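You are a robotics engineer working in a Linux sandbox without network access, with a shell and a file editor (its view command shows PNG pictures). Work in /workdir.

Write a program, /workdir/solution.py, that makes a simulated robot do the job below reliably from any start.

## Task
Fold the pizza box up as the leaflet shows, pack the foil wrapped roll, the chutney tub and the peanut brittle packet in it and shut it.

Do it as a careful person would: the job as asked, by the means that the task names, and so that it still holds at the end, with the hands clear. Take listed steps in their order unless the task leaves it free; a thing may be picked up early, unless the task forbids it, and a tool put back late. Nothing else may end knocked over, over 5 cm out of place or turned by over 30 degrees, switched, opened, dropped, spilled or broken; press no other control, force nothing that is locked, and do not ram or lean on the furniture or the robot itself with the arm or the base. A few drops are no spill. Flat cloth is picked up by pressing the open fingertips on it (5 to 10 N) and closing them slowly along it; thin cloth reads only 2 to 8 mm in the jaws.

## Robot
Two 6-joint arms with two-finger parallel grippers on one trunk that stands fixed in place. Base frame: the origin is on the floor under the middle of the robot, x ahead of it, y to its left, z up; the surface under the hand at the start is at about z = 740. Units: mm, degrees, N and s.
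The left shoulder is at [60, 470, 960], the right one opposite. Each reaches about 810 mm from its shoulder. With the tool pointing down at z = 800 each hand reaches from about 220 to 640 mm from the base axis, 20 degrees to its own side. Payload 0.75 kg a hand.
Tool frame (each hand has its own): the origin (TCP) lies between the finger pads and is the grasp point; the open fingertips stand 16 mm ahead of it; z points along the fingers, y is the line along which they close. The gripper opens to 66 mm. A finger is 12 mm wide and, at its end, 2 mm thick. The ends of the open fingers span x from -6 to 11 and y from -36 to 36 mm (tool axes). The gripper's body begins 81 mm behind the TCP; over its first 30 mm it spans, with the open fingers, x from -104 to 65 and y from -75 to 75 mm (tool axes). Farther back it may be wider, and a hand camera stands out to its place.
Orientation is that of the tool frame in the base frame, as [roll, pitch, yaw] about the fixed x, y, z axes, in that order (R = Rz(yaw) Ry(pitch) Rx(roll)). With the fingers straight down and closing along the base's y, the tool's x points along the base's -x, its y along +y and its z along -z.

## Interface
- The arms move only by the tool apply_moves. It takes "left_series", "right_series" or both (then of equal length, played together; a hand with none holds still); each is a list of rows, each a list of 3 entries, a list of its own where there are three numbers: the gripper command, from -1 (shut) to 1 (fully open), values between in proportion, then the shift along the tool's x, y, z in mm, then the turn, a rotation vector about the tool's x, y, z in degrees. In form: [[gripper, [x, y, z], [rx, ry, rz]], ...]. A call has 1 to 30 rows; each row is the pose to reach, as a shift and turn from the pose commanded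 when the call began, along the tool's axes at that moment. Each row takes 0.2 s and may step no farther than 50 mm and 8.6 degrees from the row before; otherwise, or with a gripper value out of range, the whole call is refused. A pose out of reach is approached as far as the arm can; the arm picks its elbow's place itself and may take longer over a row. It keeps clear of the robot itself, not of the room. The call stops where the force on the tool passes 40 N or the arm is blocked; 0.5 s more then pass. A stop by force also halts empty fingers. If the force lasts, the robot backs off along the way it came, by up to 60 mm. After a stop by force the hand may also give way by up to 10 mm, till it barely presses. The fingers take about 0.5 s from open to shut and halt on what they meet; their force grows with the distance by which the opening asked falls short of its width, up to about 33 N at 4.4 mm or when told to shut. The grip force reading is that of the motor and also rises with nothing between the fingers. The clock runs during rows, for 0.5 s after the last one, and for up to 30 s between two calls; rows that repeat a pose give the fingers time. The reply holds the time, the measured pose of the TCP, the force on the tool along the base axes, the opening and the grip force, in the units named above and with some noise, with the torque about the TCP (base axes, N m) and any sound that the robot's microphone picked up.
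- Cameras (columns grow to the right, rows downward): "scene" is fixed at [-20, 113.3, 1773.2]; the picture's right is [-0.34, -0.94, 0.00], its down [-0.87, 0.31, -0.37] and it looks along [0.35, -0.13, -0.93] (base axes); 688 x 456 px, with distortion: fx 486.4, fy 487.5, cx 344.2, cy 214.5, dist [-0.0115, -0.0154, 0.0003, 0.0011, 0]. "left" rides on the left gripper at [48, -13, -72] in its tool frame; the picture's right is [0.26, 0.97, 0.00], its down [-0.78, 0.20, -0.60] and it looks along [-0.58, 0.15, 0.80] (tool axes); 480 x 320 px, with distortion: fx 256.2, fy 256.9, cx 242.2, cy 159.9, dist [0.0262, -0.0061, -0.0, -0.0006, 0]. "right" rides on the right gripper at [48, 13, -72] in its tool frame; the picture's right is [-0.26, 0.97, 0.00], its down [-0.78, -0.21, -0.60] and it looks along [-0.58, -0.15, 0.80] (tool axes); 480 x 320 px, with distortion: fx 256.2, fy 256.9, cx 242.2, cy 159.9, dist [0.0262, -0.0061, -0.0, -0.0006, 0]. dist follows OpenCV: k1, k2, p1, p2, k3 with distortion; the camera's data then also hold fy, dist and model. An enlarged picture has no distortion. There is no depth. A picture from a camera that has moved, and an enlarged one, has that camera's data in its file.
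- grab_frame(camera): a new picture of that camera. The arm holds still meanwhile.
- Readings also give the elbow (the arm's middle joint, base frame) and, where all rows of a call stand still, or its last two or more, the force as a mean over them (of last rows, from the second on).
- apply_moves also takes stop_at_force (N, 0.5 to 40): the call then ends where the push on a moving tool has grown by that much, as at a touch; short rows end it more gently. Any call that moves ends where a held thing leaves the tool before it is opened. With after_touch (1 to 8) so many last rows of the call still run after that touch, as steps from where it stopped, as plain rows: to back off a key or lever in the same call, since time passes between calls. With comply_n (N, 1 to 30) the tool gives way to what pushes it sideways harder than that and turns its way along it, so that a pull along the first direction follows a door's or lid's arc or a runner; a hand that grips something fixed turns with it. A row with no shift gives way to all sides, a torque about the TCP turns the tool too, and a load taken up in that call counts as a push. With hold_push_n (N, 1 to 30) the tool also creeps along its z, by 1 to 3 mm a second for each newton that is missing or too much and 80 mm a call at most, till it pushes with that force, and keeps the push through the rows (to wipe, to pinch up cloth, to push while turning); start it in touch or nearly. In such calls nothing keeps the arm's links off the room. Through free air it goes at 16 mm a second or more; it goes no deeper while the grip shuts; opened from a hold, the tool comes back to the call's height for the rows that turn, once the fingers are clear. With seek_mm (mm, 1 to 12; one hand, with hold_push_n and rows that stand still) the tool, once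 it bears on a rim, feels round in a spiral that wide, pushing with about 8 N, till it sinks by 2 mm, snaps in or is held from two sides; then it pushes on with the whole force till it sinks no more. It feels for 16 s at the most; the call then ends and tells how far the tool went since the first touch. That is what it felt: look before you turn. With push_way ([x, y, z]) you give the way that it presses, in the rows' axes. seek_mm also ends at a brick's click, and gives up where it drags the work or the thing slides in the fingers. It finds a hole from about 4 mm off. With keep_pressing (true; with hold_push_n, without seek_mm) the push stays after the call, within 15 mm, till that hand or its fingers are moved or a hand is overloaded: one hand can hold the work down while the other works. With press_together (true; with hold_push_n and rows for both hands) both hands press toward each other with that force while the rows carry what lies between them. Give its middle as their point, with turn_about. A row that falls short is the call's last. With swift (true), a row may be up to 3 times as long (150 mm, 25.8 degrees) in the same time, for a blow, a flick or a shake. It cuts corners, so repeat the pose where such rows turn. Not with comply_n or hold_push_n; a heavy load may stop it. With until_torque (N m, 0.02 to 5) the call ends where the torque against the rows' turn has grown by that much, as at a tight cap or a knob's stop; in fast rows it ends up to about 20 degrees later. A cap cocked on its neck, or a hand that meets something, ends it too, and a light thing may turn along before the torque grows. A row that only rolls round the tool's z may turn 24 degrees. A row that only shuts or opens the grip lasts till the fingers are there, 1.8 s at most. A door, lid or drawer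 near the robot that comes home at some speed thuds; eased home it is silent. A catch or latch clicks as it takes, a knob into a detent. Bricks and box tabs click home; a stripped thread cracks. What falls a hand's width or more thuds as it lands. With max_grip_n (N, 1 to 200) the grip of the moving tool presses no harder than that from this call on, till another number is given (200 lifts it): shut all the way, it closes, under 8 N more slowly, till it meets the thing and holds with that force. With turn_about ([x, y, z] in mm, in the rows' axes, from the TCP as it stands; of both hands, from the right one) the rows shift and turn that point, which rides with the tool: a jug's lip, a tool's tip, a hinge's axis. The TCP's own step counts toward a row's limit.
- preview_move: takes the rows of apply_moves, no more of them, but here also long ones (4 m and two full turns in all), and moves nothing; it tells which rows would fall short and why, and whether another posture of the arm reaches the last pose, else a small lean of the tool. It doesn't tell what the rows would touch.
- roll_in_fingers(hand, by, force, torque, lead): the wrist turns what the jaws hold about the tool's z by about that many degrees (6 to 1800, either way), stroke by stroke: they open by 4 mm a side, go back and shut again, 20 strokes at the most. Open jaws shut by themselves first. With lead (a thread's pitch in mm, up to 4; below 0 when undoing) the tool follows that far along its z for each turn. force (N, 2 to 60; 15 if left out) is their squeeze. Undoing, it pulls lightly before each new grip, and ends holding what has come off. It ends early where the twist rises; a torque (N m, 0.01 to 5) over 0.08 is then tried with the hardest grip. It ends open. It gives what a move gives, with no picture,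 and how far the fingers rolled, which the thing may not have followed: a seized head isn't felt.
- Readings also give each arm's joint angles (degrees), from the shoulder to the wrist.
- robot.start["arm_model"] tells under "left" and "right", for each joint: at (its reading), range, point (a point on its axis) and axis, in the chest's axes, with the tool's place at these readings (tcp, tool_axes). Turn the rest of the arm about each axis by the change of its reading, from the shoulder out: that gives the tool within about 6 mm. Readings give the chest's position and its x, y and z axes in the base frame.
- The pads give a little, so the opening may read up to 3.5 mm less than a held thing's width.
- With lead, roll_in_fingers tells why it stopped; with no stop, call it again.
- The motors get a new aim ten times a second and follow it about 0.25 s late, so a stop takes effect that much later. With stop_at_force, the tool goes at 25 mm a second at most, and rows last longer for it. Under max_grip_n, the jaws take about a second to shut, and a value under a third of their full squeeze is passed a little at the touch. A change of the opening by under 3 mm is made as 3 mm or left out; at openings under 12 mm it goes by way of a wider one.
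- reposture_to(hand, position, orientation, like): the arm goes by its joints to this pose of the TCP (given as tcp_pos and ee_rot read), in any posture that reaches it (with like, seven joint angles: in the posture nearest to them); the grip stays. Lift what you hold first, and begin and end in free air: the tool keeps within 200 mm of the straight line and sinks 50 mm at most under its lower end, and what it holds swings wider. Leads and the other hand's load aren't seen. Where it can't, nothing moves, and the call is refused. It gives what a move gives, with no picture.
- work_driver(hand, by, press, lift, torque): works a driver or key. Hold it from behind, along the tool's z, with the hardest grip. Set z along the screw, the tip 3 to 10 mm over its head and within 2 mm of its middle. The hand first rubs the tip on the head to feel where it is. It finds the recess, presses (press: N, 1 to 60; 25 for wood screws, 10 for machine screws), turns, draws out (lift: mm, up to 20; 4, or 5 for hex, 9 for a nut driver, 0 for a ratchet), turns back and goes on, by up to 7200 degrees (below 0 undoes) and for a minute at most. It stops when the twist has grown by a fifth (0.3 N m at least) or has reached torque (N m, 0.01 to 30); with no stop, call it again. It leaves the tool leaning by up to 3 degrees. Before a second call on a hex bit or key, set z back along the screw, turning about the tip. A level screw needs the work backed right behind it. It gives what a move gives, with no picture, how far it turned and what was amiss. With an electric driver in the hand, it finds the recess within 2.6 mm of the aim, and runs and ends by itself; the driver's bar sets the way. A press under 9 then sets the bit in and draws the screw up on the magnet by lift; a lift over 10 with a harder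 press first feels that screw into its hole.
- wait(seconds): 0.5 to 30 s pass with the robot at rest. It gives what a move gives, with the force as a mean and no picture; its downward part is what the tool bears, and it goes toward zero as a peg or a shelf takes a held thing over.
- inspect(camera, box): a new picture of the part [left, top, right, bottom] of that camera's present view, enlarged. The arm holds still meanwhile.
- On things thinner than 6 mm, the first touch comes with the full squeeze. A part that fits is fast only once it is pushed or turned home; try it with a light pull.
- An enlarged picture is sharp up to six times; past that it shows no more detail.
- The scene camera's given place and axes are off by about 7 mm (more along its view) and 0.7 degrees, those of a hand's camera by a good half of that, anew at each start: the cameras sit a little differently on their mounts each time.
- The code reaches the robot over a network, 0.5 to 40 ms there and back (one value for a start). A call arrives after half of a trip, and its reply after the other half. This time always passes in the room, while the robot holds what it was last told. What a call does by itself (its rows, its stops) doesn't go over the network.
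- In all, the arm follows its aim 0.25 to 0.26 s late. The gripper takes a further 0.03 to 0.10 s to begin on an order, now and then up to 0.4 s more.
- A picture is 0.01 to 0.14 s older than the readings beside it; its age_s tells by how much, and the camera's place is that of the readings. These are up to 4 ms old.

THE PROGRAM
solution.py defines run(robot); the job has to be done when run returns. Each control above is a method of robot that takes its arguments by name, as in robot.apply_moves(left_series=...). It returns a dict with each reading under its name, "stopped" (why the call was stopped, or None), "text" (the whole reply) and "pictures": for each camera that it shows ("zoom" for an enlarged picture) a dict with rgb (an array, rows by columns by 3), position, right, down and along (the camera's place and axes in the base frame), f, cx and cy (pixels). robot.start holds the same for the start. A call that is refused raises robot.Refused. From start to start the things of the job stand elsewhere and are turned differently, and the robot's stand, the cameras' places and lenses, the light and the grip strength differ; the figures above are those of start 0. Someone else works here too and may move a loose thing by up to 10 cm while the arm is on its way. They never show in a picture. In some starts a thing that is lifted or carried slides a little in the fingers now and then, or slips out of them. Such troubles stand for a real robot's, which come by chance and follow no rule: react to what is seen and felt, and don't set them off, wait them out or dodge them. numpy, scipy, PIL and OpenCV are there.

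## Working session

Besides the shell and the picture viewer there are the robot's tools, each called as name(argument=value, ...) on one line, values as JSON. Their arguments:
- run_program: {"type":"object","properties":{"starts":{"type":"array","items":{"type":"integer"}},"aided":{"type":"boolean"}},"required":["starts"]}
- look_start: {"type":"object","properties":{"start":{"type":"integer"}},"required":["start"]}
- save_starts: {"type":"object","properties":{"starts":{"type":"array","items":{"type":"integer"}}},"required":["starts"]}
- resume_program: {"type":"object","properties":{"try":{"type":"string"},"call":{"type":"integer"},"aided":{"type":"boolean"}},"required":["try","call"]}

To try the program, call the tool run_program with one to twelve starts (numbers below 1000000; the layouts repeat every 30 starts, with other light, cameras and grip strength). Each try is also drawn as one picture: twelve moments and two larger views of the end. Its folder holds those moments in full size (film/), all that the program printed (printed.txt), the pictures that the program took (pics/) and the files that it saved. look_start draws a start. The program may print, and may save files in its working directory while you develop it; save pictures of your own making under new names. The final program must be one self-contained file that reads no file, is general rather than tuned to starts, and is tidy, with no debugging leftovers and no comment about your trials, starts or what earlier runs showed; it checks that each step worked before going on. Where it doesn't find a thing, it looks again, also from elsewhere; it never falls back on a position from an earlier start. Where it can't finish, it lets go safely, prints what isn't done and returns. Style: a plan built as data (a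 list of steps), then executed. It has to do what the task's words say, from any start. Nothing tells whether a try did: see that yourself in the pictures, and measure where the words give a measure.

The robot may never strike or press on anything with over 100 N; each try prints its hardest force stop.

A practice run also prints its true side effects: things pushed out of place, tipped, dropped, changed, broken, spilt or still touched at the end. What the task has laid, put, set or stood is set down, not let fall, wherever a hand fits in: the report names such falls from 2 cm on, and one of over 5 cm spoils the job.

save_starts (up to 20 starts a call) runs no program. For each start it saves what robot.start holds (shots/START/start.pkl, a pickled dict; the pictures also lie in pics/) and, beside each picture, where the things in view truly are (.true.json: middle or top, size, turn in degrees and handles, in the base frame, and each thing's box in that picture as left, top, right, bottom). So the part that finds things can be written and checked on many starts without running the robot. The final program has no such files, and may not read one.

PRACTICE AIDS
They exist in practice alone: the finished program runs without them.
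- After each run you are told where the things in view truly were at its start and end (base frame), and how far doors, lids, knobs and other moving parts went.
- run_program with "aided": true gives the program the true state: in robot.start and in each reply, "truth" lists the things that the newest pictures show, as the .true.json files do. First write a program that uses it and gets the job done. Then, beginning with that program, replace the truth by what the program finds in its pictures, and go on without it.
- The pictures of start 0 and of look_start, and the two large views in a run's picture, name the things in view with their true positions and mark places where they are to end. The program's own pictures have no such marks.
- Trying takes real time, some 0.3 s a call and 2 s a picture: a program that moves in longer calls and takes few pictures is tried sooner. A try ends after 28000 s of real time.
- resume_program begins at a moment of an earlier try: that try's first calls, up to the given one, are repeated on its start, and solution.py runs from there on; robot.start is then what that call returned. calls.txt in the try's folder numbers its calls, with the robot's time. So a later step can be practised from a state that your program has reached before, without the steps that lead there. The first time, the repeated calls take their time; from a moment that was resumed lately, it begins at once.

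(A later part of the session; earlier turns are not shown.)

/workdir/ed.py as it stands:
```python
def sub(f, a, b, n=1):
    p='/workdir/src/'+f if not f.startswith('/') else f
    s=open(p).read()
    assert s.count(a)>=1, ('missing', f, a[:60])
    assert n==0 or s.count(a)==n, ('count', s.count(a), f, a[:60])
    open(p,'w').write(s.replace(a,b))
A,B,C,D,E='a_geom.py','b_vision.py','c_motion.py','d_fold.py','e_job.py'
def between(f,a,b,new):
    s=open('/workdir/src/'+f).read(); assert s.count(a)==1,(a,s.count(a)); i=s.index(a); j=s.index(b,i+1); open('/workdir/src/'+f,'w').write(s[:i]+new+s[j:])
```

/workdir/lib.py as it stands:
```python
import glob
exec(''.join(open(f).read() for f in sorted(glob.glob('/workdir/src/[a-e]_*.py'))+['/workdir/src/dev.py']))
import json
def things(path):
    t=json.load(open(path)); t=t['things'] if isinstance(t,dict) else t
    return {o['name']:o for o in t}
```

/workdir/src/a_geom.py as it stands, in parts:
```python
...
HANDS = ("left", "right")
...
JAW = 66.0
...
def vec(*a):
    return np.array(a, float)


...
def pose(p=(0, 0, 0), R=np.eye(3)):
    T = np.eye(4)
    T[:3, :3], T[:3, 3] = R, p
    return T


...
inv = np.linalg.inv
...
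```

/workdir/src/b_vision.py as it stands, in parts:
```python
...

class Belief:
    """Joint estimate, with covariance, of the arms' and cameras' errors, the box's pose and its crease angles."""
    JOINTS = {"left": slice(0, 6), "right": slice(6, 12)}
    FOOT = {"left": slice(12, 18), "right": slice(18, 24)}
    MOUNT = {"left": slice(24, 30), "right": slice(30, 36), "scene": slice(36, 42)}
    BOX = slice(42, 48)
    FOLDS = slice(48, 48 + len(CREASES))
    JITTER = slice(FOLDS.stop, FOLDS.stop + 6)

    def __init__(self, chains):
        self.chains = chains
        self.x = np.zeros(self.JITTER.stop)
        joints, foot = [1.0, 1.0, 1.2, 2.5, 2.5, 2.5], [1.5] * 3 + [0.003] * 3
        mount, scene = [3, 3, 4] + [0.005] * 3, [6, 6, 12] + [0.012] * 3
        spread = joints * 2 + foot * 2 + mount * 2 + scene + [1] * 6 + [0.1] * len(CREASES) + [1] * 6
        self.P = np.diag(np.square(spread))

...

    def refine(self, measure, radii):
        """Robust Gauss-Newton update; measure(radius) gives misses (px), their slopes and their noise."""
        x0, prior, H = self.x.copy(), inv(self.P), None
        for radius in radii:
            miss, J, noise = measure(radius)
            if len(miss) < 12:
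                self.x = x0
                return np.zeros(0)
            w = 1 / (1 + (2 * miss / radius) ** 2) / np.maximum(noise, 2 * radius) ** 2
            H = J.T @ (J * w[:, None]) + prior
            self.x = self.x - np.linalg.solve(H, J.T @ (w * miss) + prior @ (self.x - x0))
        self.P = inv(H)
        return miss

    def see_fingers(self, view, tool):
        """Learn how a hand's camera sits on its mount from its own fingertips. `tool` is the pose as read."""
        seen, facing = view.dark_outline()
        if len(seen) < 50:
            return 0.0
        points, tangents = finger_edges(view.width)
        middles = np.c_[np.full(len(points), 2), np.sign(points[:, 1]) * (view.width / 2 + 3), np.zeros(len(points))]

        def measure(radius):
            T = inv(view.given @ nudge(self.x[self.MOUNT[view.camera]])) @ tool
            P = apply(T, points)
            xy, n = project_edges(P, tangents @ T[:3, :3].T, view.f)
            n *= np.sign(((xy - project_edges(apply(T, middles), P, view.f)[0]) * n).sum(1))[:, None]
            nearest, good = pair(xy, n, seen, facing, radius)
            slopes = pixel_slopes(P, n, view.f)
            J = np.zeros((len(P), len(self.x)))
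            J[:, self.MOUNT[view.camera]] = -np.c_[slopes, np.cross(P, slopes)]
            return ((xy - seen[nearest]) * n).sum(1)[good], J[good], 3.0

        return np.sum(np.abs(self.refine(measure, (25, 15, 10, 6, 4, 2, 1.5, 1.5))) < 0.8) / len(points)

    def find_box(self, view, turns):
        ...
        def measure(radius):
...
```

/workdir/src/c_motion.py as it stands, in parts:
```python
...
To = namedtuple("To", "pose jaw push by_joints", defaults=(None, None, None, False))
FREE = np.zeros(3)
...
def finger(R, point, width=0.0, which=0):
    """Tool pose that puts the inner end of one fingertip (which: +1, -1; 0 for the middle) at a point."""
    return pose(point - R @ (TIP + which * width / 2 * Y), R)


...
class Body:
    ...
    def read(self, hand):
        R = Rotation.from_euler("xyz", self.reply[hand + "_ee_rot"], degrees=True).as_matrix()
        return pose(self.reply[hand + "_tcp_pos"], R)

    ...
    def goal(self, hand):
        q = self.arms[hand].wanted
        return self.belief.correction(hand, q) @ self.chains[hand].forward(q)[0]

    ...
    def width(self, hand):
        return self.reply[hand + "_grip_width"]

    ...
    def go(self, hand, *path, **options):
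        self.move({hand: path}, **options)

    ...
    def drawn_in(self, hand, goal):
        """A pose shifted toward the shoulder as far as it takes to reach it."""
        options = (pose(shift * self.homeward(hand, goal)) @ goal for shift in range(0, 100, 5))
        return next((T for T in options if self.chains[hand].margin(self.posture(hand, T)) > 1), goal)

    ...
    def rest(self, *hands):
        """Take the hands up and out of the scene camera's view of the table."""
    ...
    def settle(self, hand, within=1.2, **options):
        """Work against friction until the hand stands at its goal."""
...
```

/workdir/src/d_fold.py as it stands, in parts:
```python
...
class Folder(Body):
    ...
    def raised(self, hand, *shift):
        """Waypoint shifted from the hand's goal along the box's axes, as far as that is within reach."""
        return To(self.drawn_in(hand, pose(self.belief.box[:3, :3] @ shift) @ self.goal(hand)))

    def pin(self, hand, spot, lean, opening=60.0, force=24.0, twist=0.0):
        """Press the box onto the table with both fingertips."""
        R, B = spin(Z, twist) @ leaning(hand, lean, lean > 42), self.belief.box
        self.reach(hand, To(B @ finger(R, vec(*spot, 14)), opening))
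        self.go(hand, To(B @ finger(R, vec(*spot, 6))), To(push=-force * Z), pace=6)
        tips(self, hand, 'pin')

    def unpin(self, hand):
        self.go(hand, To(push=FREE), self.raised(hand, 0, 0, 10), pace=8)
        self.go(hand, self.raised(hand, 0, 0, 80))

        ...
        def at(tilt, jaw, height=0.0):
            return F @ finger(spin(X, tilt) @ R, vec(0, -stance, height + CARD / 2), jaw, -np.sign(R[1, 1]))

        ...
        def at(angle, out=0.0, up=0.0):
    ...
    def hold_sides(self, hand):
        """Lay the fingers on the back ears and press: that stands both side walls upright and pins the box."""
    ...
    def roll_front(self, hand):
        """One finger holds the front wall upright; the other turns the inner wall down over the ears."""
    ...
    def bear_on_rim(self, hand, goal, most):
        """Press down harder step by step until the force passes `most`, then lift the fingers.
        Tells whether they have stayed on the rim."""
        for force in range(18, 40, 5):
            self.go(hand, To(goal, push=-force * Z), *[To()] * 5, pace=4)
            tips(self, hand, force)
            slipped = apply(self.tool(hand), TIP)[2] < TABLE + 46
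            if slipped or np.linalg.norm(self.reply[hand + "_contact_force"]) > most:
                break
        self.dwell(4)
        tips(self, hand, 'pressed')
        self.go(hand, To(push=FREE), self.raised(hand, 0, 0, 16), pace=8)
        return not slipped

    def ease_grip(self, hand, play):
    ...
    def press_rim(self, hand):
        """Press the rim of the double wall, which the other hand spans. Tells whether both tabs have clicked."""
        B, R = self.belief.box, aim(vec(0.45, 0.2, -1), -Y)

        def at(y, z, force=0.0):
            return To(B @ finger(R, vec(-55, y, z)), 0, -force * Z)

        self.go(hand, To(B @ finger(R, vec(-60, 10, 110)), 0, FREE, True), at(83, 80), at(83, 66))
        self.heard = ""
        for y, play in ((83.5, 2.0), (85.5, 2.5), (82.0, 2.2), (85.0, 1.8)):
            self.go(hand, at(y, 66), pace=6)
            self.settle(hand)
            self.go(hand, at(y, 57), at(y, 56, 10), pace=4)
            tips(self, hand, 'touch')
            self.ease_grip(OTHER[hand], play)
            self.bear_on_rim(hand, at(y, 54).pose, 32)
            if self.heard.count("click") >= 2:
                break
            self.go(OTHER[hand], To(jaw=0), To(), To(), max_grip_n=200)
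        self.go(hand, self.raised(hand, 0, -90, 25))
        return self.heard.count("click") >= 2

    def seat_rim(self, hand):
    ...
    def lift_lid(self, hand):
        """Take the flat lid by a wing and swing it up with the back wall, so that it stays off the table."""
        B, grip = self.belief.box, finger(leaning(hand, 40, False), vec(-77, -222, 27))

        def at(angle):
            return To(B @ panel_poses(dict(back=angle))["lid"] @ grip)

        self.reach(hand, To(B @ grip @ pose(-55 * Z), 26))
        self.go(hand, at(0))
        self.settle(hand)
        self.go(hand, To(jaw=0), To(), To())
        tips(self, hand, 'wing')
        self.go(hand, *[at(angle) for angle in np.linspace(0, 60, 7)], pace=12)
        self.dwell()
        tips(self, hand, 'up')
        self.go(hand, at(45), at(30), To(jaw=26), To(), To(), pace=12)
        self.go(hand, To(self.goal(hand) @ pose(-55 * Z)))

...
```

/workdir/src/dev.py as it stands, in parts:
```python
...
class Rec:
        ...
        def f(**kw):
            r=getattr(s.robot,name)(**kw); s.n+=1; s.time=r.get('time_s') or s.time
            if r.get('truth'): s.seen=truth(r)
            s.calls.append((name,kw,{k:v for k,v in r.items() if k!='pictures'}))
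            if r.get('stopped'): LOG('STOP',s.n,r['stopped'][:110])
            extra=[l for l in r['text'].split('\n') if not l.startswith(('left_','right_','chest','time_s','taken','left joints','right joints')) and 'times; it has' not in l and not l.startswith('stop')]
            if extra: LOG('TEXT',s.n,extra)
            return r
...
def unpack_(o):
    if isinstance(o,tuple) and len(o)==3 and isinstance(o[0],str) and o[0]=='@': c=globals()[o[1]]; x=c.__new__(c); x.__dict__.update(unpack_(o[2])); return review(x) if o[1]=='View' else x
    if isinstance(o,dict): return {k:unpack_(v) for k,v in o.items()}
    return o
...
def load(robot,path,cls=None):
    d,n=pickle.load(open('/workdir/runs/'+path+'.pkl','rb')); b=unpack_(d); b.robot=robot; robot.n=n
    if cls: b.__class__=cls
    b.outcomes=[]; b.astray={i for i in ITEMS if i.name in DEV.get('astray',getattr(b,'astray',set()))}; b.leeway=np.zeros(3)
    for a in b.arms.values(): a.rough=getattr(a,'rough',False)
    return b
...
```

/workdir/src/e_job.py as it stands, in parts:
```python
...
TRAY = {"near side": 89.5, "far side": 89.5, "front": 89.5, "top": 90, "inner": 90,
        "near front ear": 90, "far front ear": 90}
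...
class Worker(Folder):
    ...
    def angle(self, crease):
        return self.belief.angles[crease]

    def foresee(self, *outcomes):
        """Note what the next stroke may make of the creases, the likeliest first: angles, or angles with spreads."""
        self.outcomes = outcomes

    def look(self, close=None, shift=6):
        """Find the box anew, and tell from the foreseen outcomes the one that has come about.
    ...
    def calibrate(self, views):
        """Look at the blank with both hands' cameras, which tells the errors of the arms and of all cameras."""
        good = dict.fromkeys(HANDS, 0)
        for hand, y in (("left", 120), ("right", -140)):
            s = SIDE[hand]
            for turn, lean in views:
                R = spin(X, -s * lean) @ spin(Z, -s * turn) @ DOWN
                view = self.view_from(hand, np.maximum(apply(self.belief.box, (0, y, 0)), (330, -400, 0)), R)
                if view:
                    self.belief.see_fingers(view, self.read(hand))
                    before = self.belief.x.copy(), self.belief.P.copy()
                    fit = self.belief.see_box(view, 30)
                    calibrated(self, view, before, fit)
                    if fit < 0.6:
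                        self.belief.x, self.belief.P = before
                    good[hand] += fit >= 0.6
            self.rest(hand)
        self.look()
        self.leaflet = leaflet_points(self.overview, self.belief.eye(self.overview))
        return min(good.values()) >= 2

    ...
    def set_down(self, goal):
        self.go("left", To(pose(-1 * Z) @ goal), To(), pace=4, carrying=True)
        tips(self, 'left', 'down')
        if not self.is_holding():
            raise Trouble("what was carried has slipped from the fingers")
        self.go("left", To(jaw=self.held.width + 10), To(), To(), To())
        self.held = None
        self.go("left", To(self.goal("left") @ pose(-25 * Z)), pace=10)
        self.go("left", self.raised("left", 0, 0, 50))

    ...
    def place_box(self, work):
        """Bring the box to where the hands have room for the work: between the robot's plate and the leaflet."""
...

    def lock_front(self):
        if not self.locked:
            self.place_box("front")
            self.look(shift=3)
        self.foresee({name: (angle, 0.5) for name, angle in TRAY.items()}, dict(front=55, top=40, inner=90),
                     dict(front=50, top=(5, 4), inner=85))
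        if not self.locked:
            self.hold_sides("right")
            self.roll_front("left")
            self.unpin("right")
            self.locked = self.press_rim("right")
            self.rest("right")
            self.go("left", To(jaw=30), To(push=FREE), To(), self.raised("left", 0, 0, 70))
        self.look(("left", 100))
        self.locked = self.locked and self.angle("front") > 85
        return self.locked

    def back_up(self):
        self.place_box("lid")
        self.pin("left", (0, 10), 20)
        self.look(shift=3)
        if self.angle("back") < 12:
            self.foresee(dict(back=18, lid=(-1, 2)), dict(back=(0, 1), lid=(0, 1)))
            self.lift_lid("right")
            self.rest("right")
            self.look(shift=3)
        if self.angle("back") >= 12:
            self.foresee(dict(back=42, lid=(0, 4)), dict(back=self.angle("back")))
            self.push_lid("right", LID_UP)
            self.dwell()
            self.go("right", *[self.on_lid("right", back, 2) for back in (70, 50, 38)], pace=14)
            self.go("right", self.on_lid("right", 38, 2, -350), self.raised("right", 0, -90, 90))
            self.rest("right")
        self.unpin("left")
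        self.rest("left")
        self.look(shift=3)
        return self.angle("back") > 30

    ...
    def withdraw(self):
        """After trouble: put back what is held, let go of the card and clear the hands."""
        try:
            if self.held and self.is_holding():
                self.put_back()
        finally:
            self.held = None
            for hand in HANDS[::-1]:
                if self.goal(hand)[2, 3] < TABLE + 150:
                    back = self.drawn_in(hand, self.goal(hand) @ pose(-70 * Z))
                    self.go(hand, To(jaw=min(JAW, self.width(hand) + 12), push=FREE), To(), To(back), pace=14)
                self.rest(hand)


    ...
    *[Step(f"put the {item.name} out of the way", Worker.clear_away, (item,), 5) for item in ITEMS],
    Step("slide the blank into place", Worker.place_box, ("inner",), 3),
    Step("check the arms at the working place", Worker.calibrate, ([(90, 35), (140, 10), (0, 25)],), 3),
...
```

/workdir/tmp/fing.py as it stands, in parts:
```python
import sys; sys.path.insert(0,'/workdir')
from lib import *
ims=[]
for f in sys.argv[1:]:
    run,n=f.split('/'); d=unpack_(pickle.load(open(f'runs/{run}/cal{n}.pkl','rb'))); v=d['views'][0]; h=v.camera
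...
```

View /workdir/tmp/a.png

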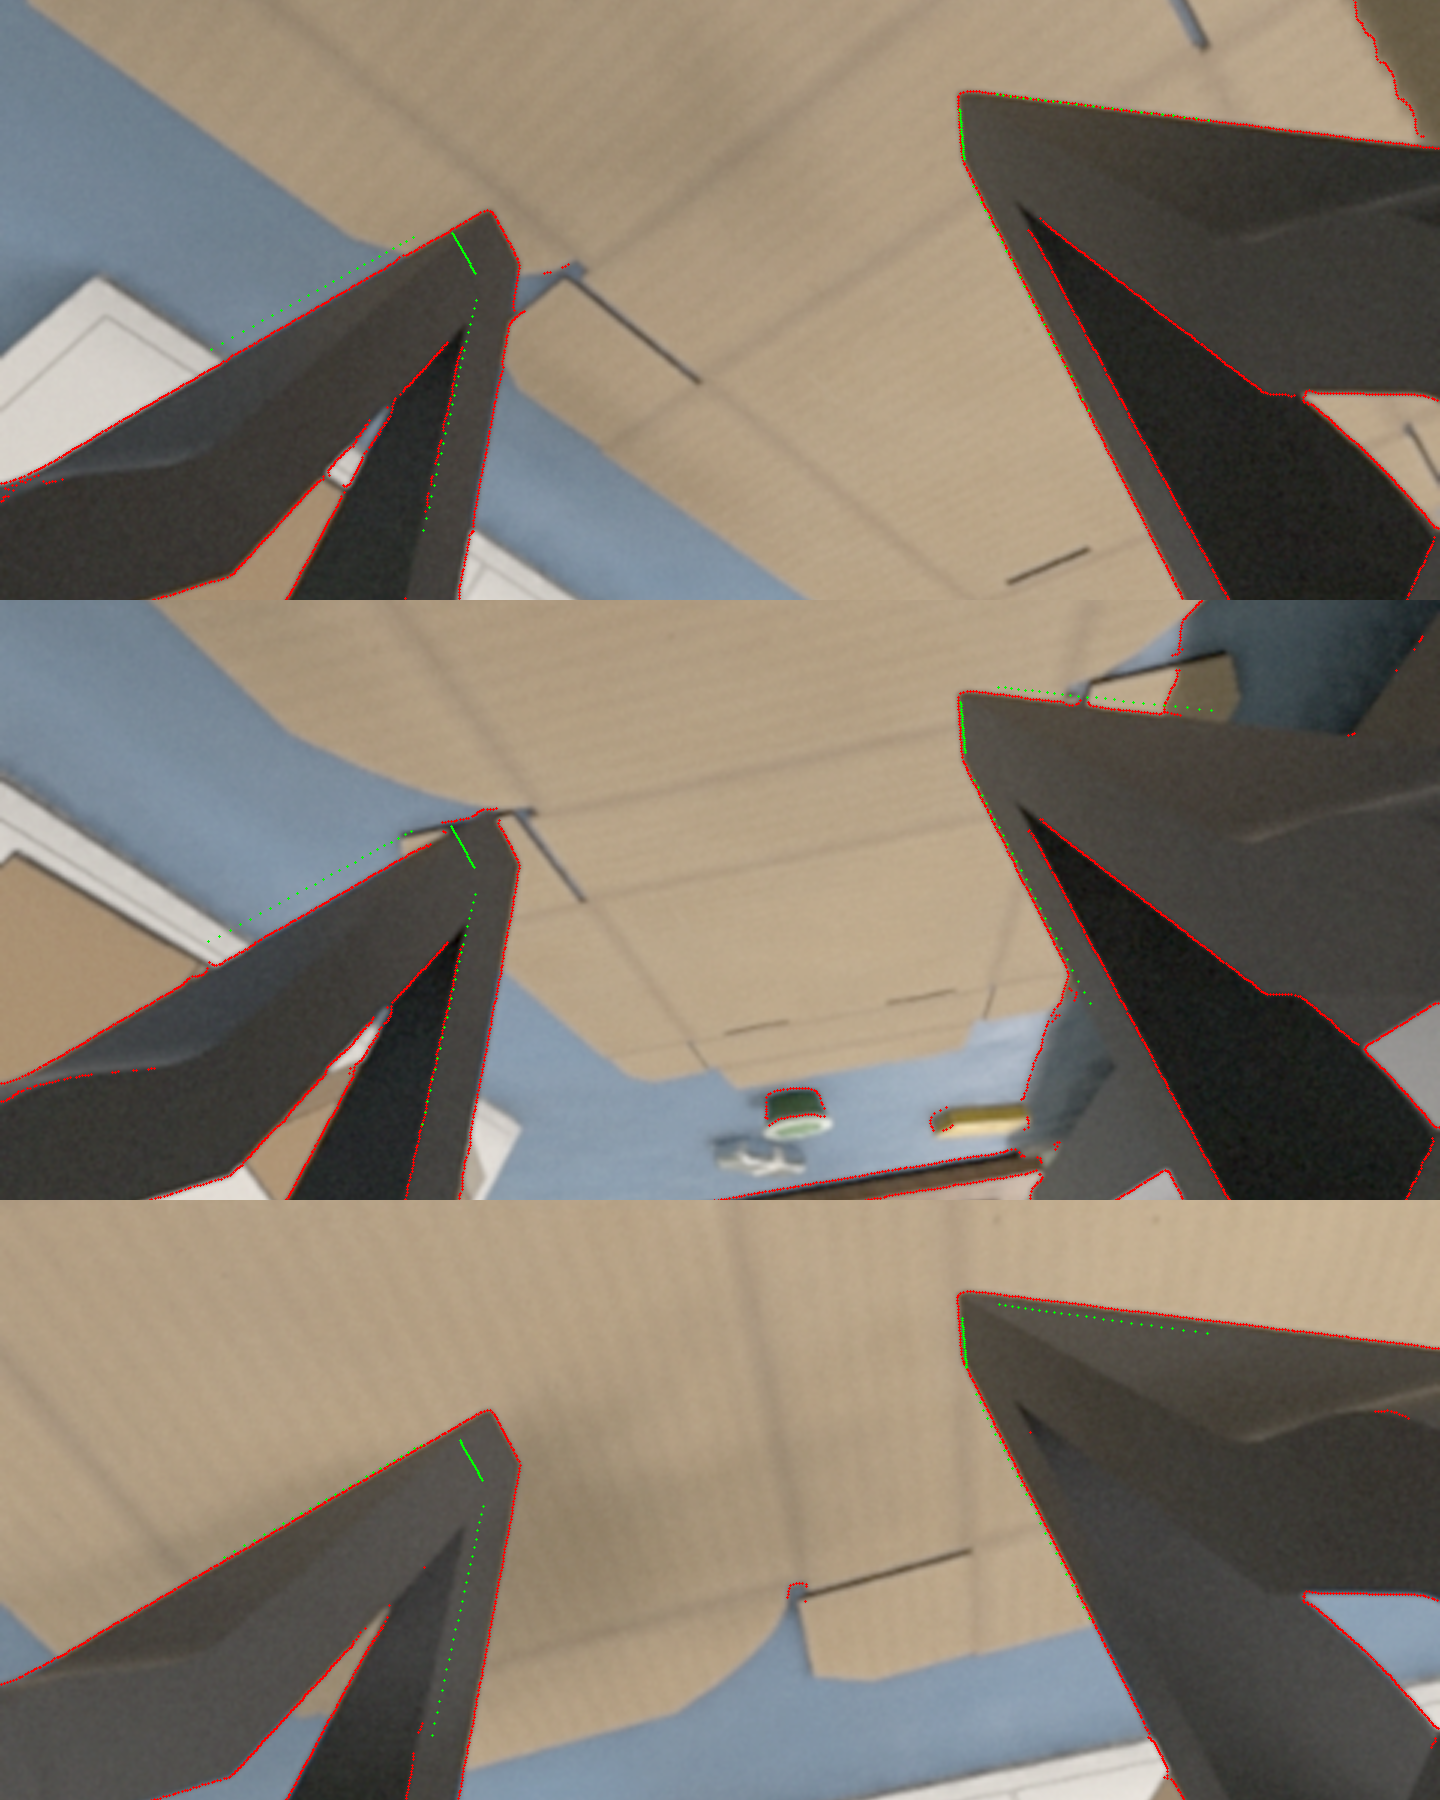

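```bash
cd /workdir && cat > tmp/fing2.py <<'E'
import sys; sys.path.insert(0,'/workdir')
from lib import *
for run in sorted(glob.glob('runs/099_*')+glob.glob('runs/101_*')):
    calls=pickle.load(open(f'{run}/calls.pkl','rb')); out={h:[] for h in HANDS}
    for n in sorted(int(f.split('cal')[-1][:-4]) for f in glob.glob(run+'/cal[0-9]*.pkl')):
        d=unpack_(pickle.load(open(f'{run}/cal{n}.pkl','rb'))); v=d['views'][0]; h=v.camera; r=calls[n-2][2]
        tool=pose(r[h+'_tcp_pos'],Rotation.from_euler('xyz',r[h+'_ee_rot'],degrees=True).as_matrix())
        b=Belief(d['chains']); s=b.see_fingers(v,tool); out[h].append('%2.0f:%.1f'%(100*s,b.x[b.MOUNT[h]][2]))
    for h in HANDS:
        s=[float(o.split(':')[0]) for o in out[h]]; z=[float(o.split(':')[1]) for o in out[h]]
        if min(s)<70 or np.ptp(z)>1.5: print(run[5:],h[0],*out[h])
E
python3 tmp/fing2.py; python3 - <<'E'
from ed import *
sub(B,'''    def refine(self, measure, radii):
        """Robust Gauss-Newton update; measure(radius) gives misses (px), their slopes and their noise."""
        x0, prior, H = self.x.copy(), inv(self.P), None
''','''    def refine(self, measure, radii, offset=0.0):
        """Robust Gauss-Newton update, begun at an offset; measure(radius) gives misses (px), their slopes and noise."""
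        x0, prior, H = self.x.copy(), inv(self.P), None
        self.x = x0 + offset
''')
sub(B,'''        return np.sum(np.abs(self.refine(measure, (25, 15, 10, 6, 4, 2, 1.5, 1.5))) < 0.8) / len(points)
''','''        before, results = (self.x, self.P), []
        for shift in product((0, -4, 4), (0, -4, 4), (0, -9, 9)):
            (self.x, self.P), offset = before, np.zeros(len(self.x))
            offset[self.MOUNT[view.camera]][:3] = shift
            miss = self.refine(measure, (15, 10, 6, 4, 2, 1.5, 1.5), offset)
            results.append((np.sum(np.abs(miss) < 0.8) / len(points), self.x, self.P))
        fit, *after = max(results, key=lambda result: result[0])
        self.x, self.P = after if fit > GOOD_FIT else before
        return fit
''')
sub(B,'mount, scene = [3, 3, 4] + [0.005] * 3','mount, scene = [3, 3, 6] + [0.005] * 3')
sub(B,'''class Belief:
''','''GOOD_FIT = 0.6      # share of an outline that has to match


class Belief:
''')
E
echo; time python3 tmp/fing2.py
```

```text
099_start35 l 61:4.1 64:4.0 65:3.8 71:4.2 69:4.1 59:3.7
099_start35 r 81:1.1 79:0.6 29:1.3 81:0.1 47:1.4 37:0.7
099_start41 l 97:-3.4 67:-3.6 100:-3.6 93:-3.6 100:-3.5 100:-4.0
099_start42 r 96:2.0 93:1.4 100:2.7 91:1.1 100:1.8 100:2.4
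099_start49 l 66:5.0 34:3.5 98:4.7 95:5.0 97:5.0 98:4.9
099_start49 r 51:1.4 55:1.3 96:-4.7 66:1.0 57:1.7 95:-4.6
101_start61 r 99:-4.5 99:-5.2 100:-4.2 67:-5.3 67:-4.9 100:-4.1
101_start64 l 89:-8.4 63:-3.4 57:-3.1 61:-3.7 94:-8.4 97:-8.3
101_start65 l 99:-3.4 60:-2.7 100:-3.2 66:-2.5 96:-3.5 100:-4.3
101_start65 r 99:-8.2 97:-8.4 99:-7.7 65:-6.7 98:-8.2 98:-7.9
101_start71 r 83:9.8 86:9.9 83:9.6 61:9.7 89:10.3 83:9.8
101_start75 r 43:-2.6 29:1.7 93:-12.8

099_start34 r 100:5.5 100:5.0 100:6.2 97:4.6 100:5.2 100:5.8
099_start35 l 69:4.3 76:4.1 81:4.0 78:4.3 80:4.2 63:3.9
099_start35 r 83:1.1 82:7.6 83:1.5 81:0.1 80:8.1 83:0.9
099_start42 r 99:2.0 93:1.4 100:2.7 91:1.1 100:1.8 100:2.5
real	0m58.021s
user	0m56.846s
sys	0m0.448s
```

```bash
cd /workdir && ls runs/099_start35/cal*; python3 tmp/fing.py 099_start35/8 099_start35/18 099_start35/21
```

```text
runs/099_start35/cal11.pkl
runs/099_start35/cal14.pkl
runs/099_start35/cal155.pkl
runs/099_start35/cal158.pkl
runs/099_start35/cal161.pkl
runs/099_start35/cal166.pkl
runs/099_start35/cal169.pkl
runs/099_start35/cal172.pkl
runs/099_start35/cal18.pkl
runs/099_start35/cal21.pkl
runs/099_start35/cal24.pkl
runs/099_start35/cal8.pkl
runs/099_start35/calls.pkl
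runs/099_start35/calls.txt
099_start35/8 left alone 0.69 [0.9 2.4 4.3] now [1.  2.5 4.1]
099_start35/18 right alone 0.83 [3.9 4.5 1.1] now [4.  4.6 1.1]
099_start35/21 right alone 0.82 [1.8 3.  7.6] now [3.9 4.9 1. ]
```

View /workdir/tmp/a.png

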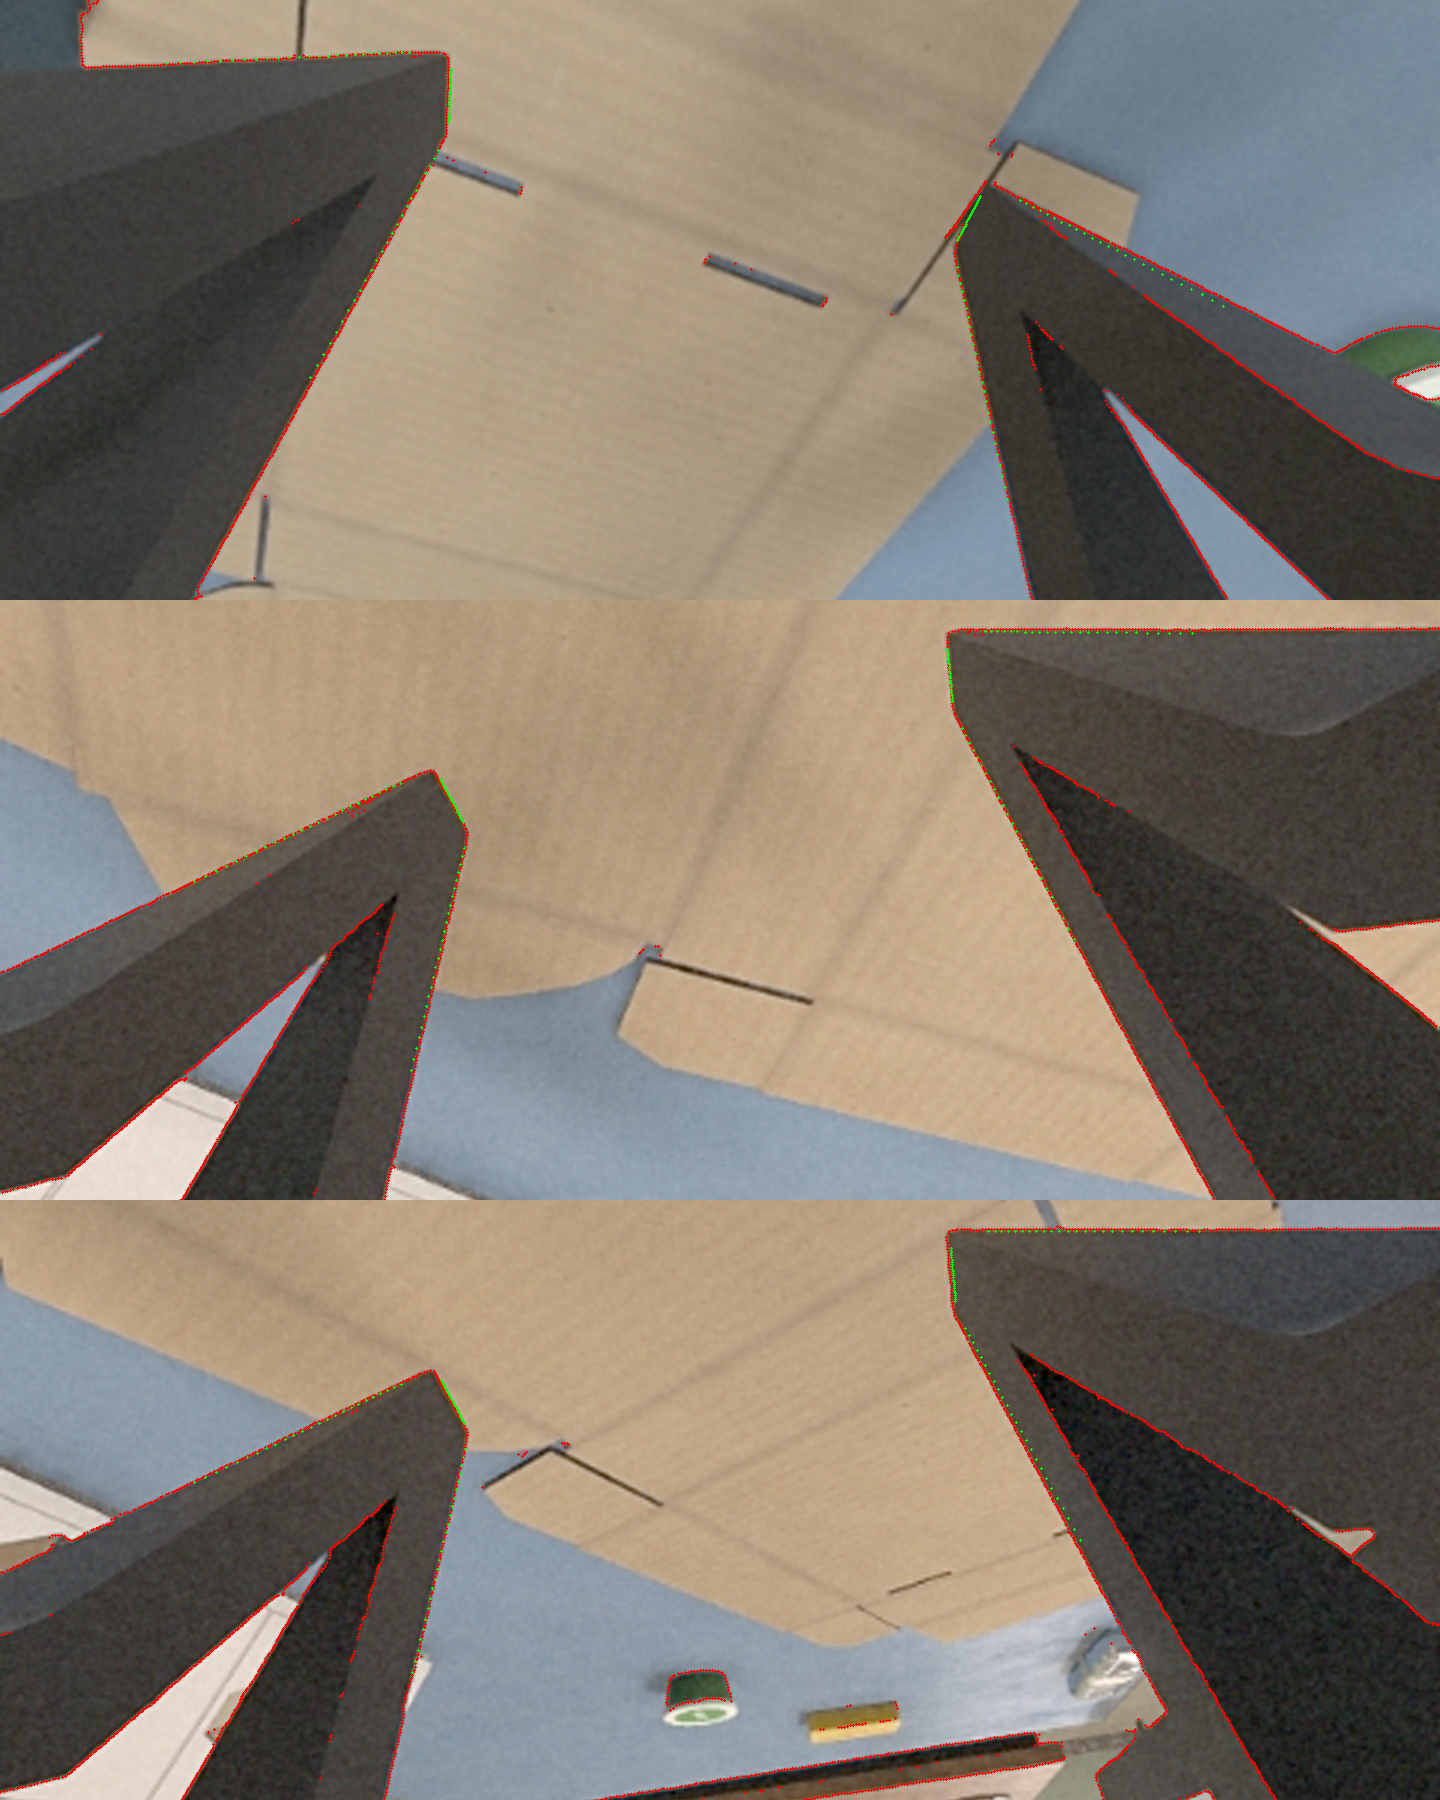

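```bash
cd /workdir && python3 - <<'E'
from ed import *
sub(D,'''        self.go(hand, To(push=FREE), self.raised(hand, 0, 0, 16), pace=8)
        return not slipped
''','''        self.go(hand, To(push=FREE), self.drawn_back(hand, 16), pace=8)
        return not slipped
''')
sub(D,'''    def pin(self, hand''','''    def drawn_back(self, hand, distance):
        return To(self.drawn_in(hand, self.goal(hand) @ pose(-distance * Z)))

    def pin(self, hand''')
sub(D,'''which the other hand spans. Tells whether both tabs have clicked."""''','''which the other hand spans, until both tabs have clicked."""''')
sub(D,'''        self.go(hand, To(B @ finger(R, vec(-60, 10, 110)), 0, FREE, True), at(83, 80), at(83, 66))
        self.heard = ""
''','''        self.go(hand, To(B @ finger(R, vec(-66, 10, 110)), 0, FREE, True), To(at(83, 64).pose @ pose(-18 * Z)))
''')
sub(D,'''            self.go(hand, at(y, 66), pace=6)
            self.settle(hand)
            self.go(hand, at(y, 57), at(y, 56, 10), pace=4)''','''            self.go(hand, at(y, 64), pace=6)
            self.settle(hand)
            self.go(hand, at(y, 57), at(y, 56, 10), pace=4)''')
sub(D,'''            if self.heard.count("click") >= 2:
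                break
''','''            if self.has_clicked():
                break
''')
sub(D,'''        self.go(hand, self.raised(hand, 0, -90, 25))
        return self.heard.count("click") >= 2
''','''        self.go(hand, self.drawn_back(hand, 25), self.raised(hand, -10, -90, 25))

    def has_clicked(self):
        return self.heard.count("click") >= 2
''')
sub(D,'''        self.go(hand, To(self.goal(hand) @ pose(-55 * Z)))''','''        self.go(hand, self.drawn_back(hand, 55))''')
sub(E,'''        self.go("left", To(self.goal("left") @ pose(-25 * Z)), pace=10)''','''        self.go("left", self.drawn_back("left", 25), pace=10)''')
sub(E,'''                    back = self.drawn_in(hand, self.goal(hand) @ pose(-70 * Z))
                    self.go(hand, To(jaw=min(JAW, self.width(hand) + 12), push=FREE), To(), To(back), pace=14)
''','''                    opened = To(jaw=min(JAW, self.width(hand) + 12), push=FREE)
                    self.go(hand, opened, To(), self.drawn_back(hand, 70), pace=14)
''')
between(E,'    def lock_front(self):','    def back_up(self):','''    def lock_front(self):
        if self.angle("front") < 85:
            self.heard = ""
        if not self.has_clicked():
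            self.place_box("front")
            self.look(shift=3)
            self.foresee({name: (angle, 0.5) for name, angle in TRAY.items()}, dict(front=55, top=40, inner=90),
                         dict(front=50, top=(5, 4), inner=85))
            self.hold_sides("right")
            self.roll_front("left")
            self.unpin("right")
            self.press_rim("right")
            self.rest("right")
            self.go("left", To(jaw=30), To(push=FREE), To(), self.raised("left", 0, 0, 70))
        self.look(("left", 100))
        self.locked = self.has_clicked() and self.angle("front") > 85
        return self.locked

''')
sub(E,'Worker.place_box, ("inner",), 3)','Worker.place_box, ("inner",), 6)')
sub(E,'''                    if fit < 0.6:
                        self.belief.x, self.belief.P = before
                    good[hand] += fit >= 0.6
''','''                    if fit < GOOD_FIT:
                        self.belief.x, self.belief.P = before
                    good[hand] += min(fit, fingers) >= GOOD_FIT
''')
sub(E,'''                    self.belief.see_fingers(view, self.read(hand))
''','''                    fingers = self.belief.see_fingers(view, self.read(hand))
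''')
E
grep -n -A3 "def back_up" src/e_job.py | head; sed -n '/== 15.1/,$p' runs/101_start78/log.txt | cut -c1-150 | grep -v "^[0-9]* \(grip\|pin\|down\)" | head -120
```

```text
437:    def back_up(self):
438-        self.place_box("lid")
439-        self.pin("left", (0, 10), 20)
440-        self.look(shift=3)
== 15.1 slide the box on (call 467, 1040s)
480 look 99 374,60,-1 e3,-5,-1 front=90/90 top=90/86 inner=90/93 nfe=90/90
== 16.1 press the tabs home (call 480, 1058s)
485 18 l 32,83,53 -34,83,53 e -1,-1,-1 w 65.5 0.0 | 371,65,741 0 t0 top=86 inner=93 
486 23 l 32,83,53 -34,83,53 e -1,-1,-1 w 65.5 0.2 | 
487 28 l 32,83,53 -34,83,53 e -1,-1,-1 w 65.5 0.1 | top=88 
488 33 l 32,83,52 -34,83,53 e -1,-1,-1 w 65.5 0.1 | top=90 inner=91 
489 pressed l 32,82,52 -34,83,53 e -1,-1,-2 w 65.5 0.0 | 
493 look 98 374,60,-1 e3,-5,-1 top=90/89 inner=90/90
== 17.1 fold the near wing in (call 493, 1086s)
501 18 49.3 r -113,-242,15 -71,-241,2 e -1,-1,-2 w 43.8 0.1 | 
508 look 98/95 376,62,-0 e3,-4,-0
514 19 50.3 r -112,-241,15 -71,-241,1 e 0,-1,-3 w 43.2 0.0 | 
521 look 99/96 378,62,-0 e4,-5,-0
530 19 49.3 r -111,-243,14 -71,-243,1 e 0,-3,-3 w 42.0 0.0 | 
537 look 99/94 380,64,-0 e4,-5,-1
546 18 49.5 r -113,-243,15 -71,-243,1 e 0,-3,-2 w 44.0 0.1 | 
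553 look 99/94 382,66,0 e4,-5,-1
562 18 48.8 r -110,-242,14 -70,-242,1 e 1,-2,-3 w 41.8 0.0 | 378,71,742 1 t0 
569 look 100/94 385,68,1 e3,-5,-0
== 17.2 fold the near wing in (call 569, 1234s)
579 look 100 380,64,1 e4,-5,-1 top=90/87 inner=90/92
585 18 50.3 r -112,-240,15 -71,-240,1 e 0,0,-3 w 43.2 0.0 | 375,68,742 1 t0 
592 look 99/95 382,65,1 e4,-4,-0
602 19 49.4 r -111,-242,16 -70,-242,2 e 1,-2,-2 w 43.0 0.1 | 
609 look 99/94 384,66,1 e3,-5,-1
619 look 99 375,60,0 e3,-4,-1
626 19 50.8 r -112,-242,15 -70,-243,1 e 1,-3,-3 w 44.0 0.1 | 
633 look 99/95 376,61,0 e3,-4,-1
642 19 50.0 r -110,-240,16 -69,-240,1 e 2,0,-3 w 43.2 0.1 | 
649 look 99/95 379,62,1 e3,-5,-1
656 18 48.8 r -110,-242,14 -70,-242,1 e 1,-2,-3 w 41.5 0.0 | nw=2 
663 look 99/95 381,63,1 e3,-5,-1 nw=3
== 17.3 fold the near wing in (call 663, 1410s)
671 23 49.6 r -112,-241,19 -71,-241,2 e -1,-1,-2 w 44.2 0.0 | 380,69,742 2 t0 nw=8 
678 look 99/95 386,66,1 e4,-4,-1 nw=9
688 look 99 377,63,1 e3,-4,-1 top=90/83 inner=90/96
697 32 45.9 r -103,-244,23 -69,-244,2 e 2,-4,-3 w 39.5 0.0 | 379,68,742 2 t0 nw=10 
704 look 100/95 385,65,2 e3,-5,-1
714 look 99 374,60,-0 e4,-5,-1 top=90/81 inner=90/98
721 34 47.7 r -108,-241,25 -73,-241,2 e -2,-1,-3 w 41.8 3.0 | 372,65,742 1 t0 nw=46 
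728 look 99/96 378,62,1 e4,-5,-1 nw=22
732 look 99 377,62,1 e3,-5,-0 ns=90/89 fs=90/89 nbe=84/79 fbe=85/78 nw=22/22
738 start r -116,-251,6 -52,-250,10 e -1,2,0 w 64.2 3.4 | 
740 over r -52,-248,16 -15,-247,19 e -3,4,1 w 36.5 1.9 | 374,67,742 2 t0 nw=156 
750 look 99/93 87/82 88/83 99/83 378,63,1 e4,-4,-1 nw=92
== 18.1 fold the far wing in (call 750, 1588s)
759 look 99 350,56,0 e4,-4,-1
768 18 52.3 r 66,-240,1 110,-240,15 e -5,0,-3 w 45.5 0.0 | 347,60,742 1 t0 
775 look 99/92 349,56,-0 e4,-4,-1 fw=-2
784 18 49.8 r 67,-242,1 108,-242,14 e -4,-2,-3 w 43.0 0.1 | 
791 look 99/93 348,55,-1 e4,-4,-1
799 18 50.3 r 68,-242,1 111,-243,14 e -2,-2,-3 w 44.5 0.0 | 
806 look 99/92 347,55,-1 e4,-4,-1
813 18 48.3 r 69,-240,1 109,-240,14 e -2,0,-3 w 42.0 0.2 | 
820 look 98/91 346,54,-1 e4,-4,-1
827 18 48.1 r 70,-241,1 109,-241,13 e -1,-1,-3 w 41.0 0.1 | 
834 look 99/92 345,53,-1 e4,-5,-1
== 18.2 fold the far wing in (call 834, 1750s)
844 18 47.3 r 69,-243,1 107,-243,13 e -2,-3,-3 w 40.5 0.0 | 
851 look 99/92 343,53,-2 e3,-4,-1
861 18 49.5 r 68,-241,1 108,-242,14 e -3,-1,-3 w 42.5 0.1 | 
868 look 99/92 342,53,-2 e4,-4,-0
875 18 49.8 r 70,-241,1 111,-241,14 e -1,-1,-3 w 43.5 0.2 | 
882 look 99/92 341,53,-2 e3,-4,-1
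890 18 48.8 r 69,-242,1 109,-242,14 e -2,-2,-3 w 42.0 0.1 | 338,57,742 -2 t0 
897 look 99/92 341,53,-3 e4,-5,-1
905 18 48.5 r 70,-241,1 110,-241,13 e -1,-1,-3 w 42.0 0.0 | 338,58,742 -2 t0 
912 look 99/92 341,54,-3 e4,-5,-1
== 18.3 fold the far wing in (call 912, 1899s)
921 18 50.8 r 68,-240,1 110,-240,14 e -3,0,-3 w 44.0 0.0 | 338,58,742 -2 t0 
928 look 99/92 340,54,-3 e4,-5,-1
934 18 50.3 r 68,-241,1 110,-241,14 e -3,-1,-3 w 43.5 0.1 | 337,58,742 -2 t0 
941 look 99/93 339,54,-3 e3,-4,-0
948 18 48.5 r 70,-241,1 110,-241,14 e -1,-1,-3 w 41.8 0.0 | 337,57,742 -3 t0 
955 look 99/93 339,53,-4 e4,-4,-1
965 look 99 351,58,0 e4,-4,-1 top=90/78 inner=90/101 ffe=90/90
974 18 49.8 r 68,-240,1 110,-240,14 e -2,0,-3 w 43.5 0.1 | 
981 look 99/93 350,58,0 e4,-4,-1
991 18 48.5 r 68,-241,1 108,-241,14 e -3,-1,-3 w 41.5 0.0 | 
998 look 99/92 348,58,-0 e3,-4,-0
== 18.4 fold the far wing in (call 998, 2060s)
1007 18 46.5 r 71,-241,1 108,-242,13 e -1,-2,-3 w 38.8 0.0 | 
1014 look 98/93 347,58,-1 e3,-5,-1
1023 18 51.8 r 66,-240,1 110,-239,15 e -5,1,-3 w 45.5 0.0 | 345,63,742 -1 t0 
1030 look 99/92 347,58,-2 e3,-5,-1
1038 18 49.5 r 69,-241,1 109,-242,14 e -3,-1,-3 w 42.8 0.0 | 
1045 look 99/92 346,58,-2 e3,-4,-1
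1053 18 49.5 r 68,-242,1 109,-242,14 e -3,-2,-3 w 42.8 0.0 | 
1060 look 99/93 345,58,-2 e3,-5,-0
1069 18 49.5 r 67,-241,1 108,-241,14 e -4,-1,-3 w 43.0 0.0 | 
1076 look 99/94 345,58,-3 e4,-4,-1
FAILED fold the far wing in it did not come out right
END sim 2209.0 real 1282 cpu 43
```

```bash
cd /workdir && sed -n '/== 17.1/,$p' runs/101_start78/log.txt | grep -A1 " grip " | grep -v "^--" | cut -c1-100 | head -32; cat > tmp/grips.py <<'E'
import glob,re,sys,collections
for d in sorted(sum([glob.glob(f'runs/{a}_*') for a in sys.argv[1:]],[])):
    L=open(d+'/log.txt').read().split('\n'); out=[]; step=''
    for i,l in enumerate(L):
        if l.startswith('=='):
            s=l.split()[1].split('.')[0]
            if s!=step and s in '7 8 9 17 18 19'.split(): out.append('|')
            step=s
        if ' grip ' in l:
            m=re.search(r'w (\S+) (\S+)',L[i+1]); a=re.search(r'(?:ns|fs|inner|nw|fw|flap)=(\d+)',L[i+1])
            out.append('#' if a and int(a[1])>14 else '.')
    print(d[5:],''.join(out))
E
python3 tmp/grips.py 097 099 101
```

```text
500 grip 51.6 r -120,-242,-1 -70,-242,1 e -1,-2,-2 w 50.0 8.5 | 371,65,742 0 t0 
501 18 49.3 r -113,-242,15 -71,-241,2 e -1,-1,-2 w 43.8 0.1 | 
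513 grip 51.5 r -121,-242,-1 -70,-241,1 e -1,-1,-2 w 51.0 7.8 | 372,66,742 0 t0 
514 19 50.3 r -112,-241,15 -71,-241,1 e 0,-1,-3 w 43.2 0.0 | 
529 grip 51.5 r -120,-244,-2 -70,-244,1 e -1,-4,-2 w 50.0 9.1 | 374,67,742 0 t0 
530 19 49.3 r -111,-243,14 -71,-243,1 e 0,-3,-3 w 42.0 0.0 | 
545 grip 51.6 r -119,-244,-2 -69,-243,1 e -1,-4,-2 w 50.2 8.8 | 376,69,742 1 t0 
546 18 49.5 r -113,-243,15 -71,-243,1 e 0,-3,-2 w 44.0 0.1 | 
561 grip 51.6 r -119,-243,-2 -69,-243,0 e 0,-3,-2 w 49.5 8.4 | 379,71,742 1 t0 
562 18 48.8 r -110,-242,14 -70,-242,1 e 1,-2,-3 w 41.8 0.0 | 378,71,742 1 t0 
584 grip 51.6 r -121,-241,-1 -70,-241,1 e -2,-1,-2 w 51.0 8.6 | 376,68,742 1 t0 
585 18 50.3 r -112,-240,15 -71,-240,1 e 0,0,-3 w 43.2 0.0 | 375,68,742 1 t0 
601 grip 51.5 r -119,-243,-1 -69,-243,1 e 0,-3,-2 w 50.2 8.2 | 378,69,742 1 t0 
602 19 49.4 r -111,-242,16 -70,-242,2 e 1,-2,-2 w 43.0 0.1 | 
625 grip 51.5 r -120,-243,-1 -69,-243,1 e -1,-3,-2 w 51.5 9.1 | 371,64,742 1 t0 inner=94 
626 19 50.8 r -112,-242,15 -70,-243,1 e 1,-3,-3 w 44.0 0.1 | 
641 grip 51.5 r -119,-241,-1 -68,-241,1 e 0,-1,-2 w 50.8 7.8 | 373,65,742 1 t0 
642 19 50.0 r -110,-240,16 -69,-240,1 e 2,0,-3 w 43.2 0.1 | 
655 grip 51.5 r -119,-243,-2 -69,-243,0 e 0,-3,-2 w 49.5 9.3 | 376,66,742 2 t0 
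656 18 48.8 r -110,-242,14 -70,-242,1 e 1,-2,-3 w 41.5 0.0 | nw=2 
670 grip 51.4 r -120,-243,-1 -69,-243,1 e -1,-3,-2 w 50.8 7.9 | 378,68,742 2 t0 
671 23 49.6 r -112,-241,19 -71,-241,2 e -1,-1,-2 w 44.2 0.0 | 380,69,742 2 t0 nw=8 
696 grip 50.8 r -118,-244,-1 -70,-244,1 e -1,-4,-2 w 48.5 9.4 | 374,67,742 2 t0 inner=96 
697 32 45.9 r -103,-244,23 -69,-244,2 e 2,-4,-3 w 39.5 0.0 | 379,68,742 2 t0 nw=10 
720 grip 50.5 r -119,-241,-2 -68,-241,1 e 0,-1,-2 w 50.8 8.8 | 370,65,742 1 t0 inner=98 
721 34 47.7 r -108,-241,25 -73,-241,2 e -2,-1,-3 w 41.8 3.0 | 372,65,742 1 t0 nw=46 
767 grip 51.6 r 66,-239,1 119,-240,-2 e -1,0,-2 w 53.0 8.4 | 346,60,742 1 t0 nw=92 
768 18 52.3 r 66,-240,1 110,-240,15 e -5,0,-3 w 45.5 0.0 | 347,60,742 1 t0 
783 grip 51.6 r 67,-241,1 117,-241,-1 e -2,-1,-2 w 50.5 8.8 | 345,59,742 0 t0 
784 18 49.8 r 67,-242,1 108,-242,14 e -4,-2,-3 w 43.0 0.1 | 
798 grip 51.6 r 68,-242,1 119,-242,-2 e 0,-2,-2 w 51.0 9.0 | 
799 18 50.3 r 68,-242,1 111,-243,14 e -2,-2,-3 w 44.5 0.0 | 
097_start1 |##|##|..#|.#|...#|.#
097_start17 |##|##|##|##|..|.#
097_start19 |##|##|.#
097_start20 |##|##|.#|...|.##|##
097_start22 |##|.#|.#|......|.##|##
097_start23 |##|#.|##|##|##|##
097_start24 
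097_start25 |##|##|.#|.#|.#|##
097_start26 |##|.#|.#
097_start27 |##|##|##|##|##|##
097_start29 |##|##|.#
097_start6 |##|##|.#
099_start30 |##|##|.#|..##|.........#|.#
099_start34 |##|.#|..#|...##|...........#|##
099_start35 |##|##|.#|..#|##|##
099_start36 |##|##|..#|....|..#|##
099_start37 |##|##|.#|##|.#|..#
099_start41 |##|##|.#|....#|...|#.#
099_start42 |##|.#|.#|...#|...#|.#
099_start44 
099_start49 |##|##|##|##|..##|##
099_start54 |##|##|.#|##|.#|##
099_start56 |##|..#|.#|....|..#|.##
099_start59 |##|##|.#|...##|...#|##
101_start60 |##|##|##|...#|...#|.#
101_start61 |##|##|....#|......#|...#|#.#
101_start62 |##|##|##|##|.#|..#
101_start64 |##|##|.##|.##|..#|##
101_start65 |##|#.#|..#|.#.|....#|.#
101_start71 |##|##|.#|....|...#|#.#
101_start74 |##|##|.#
101_start75 
101_start78 |##|##|...|............#|....................
101_start81 |##|##|.#|##|##|.#
101_start88 |##|..#|..|.#|..|..#
101_start89 |##|..|.#|...#|.....#|##
```

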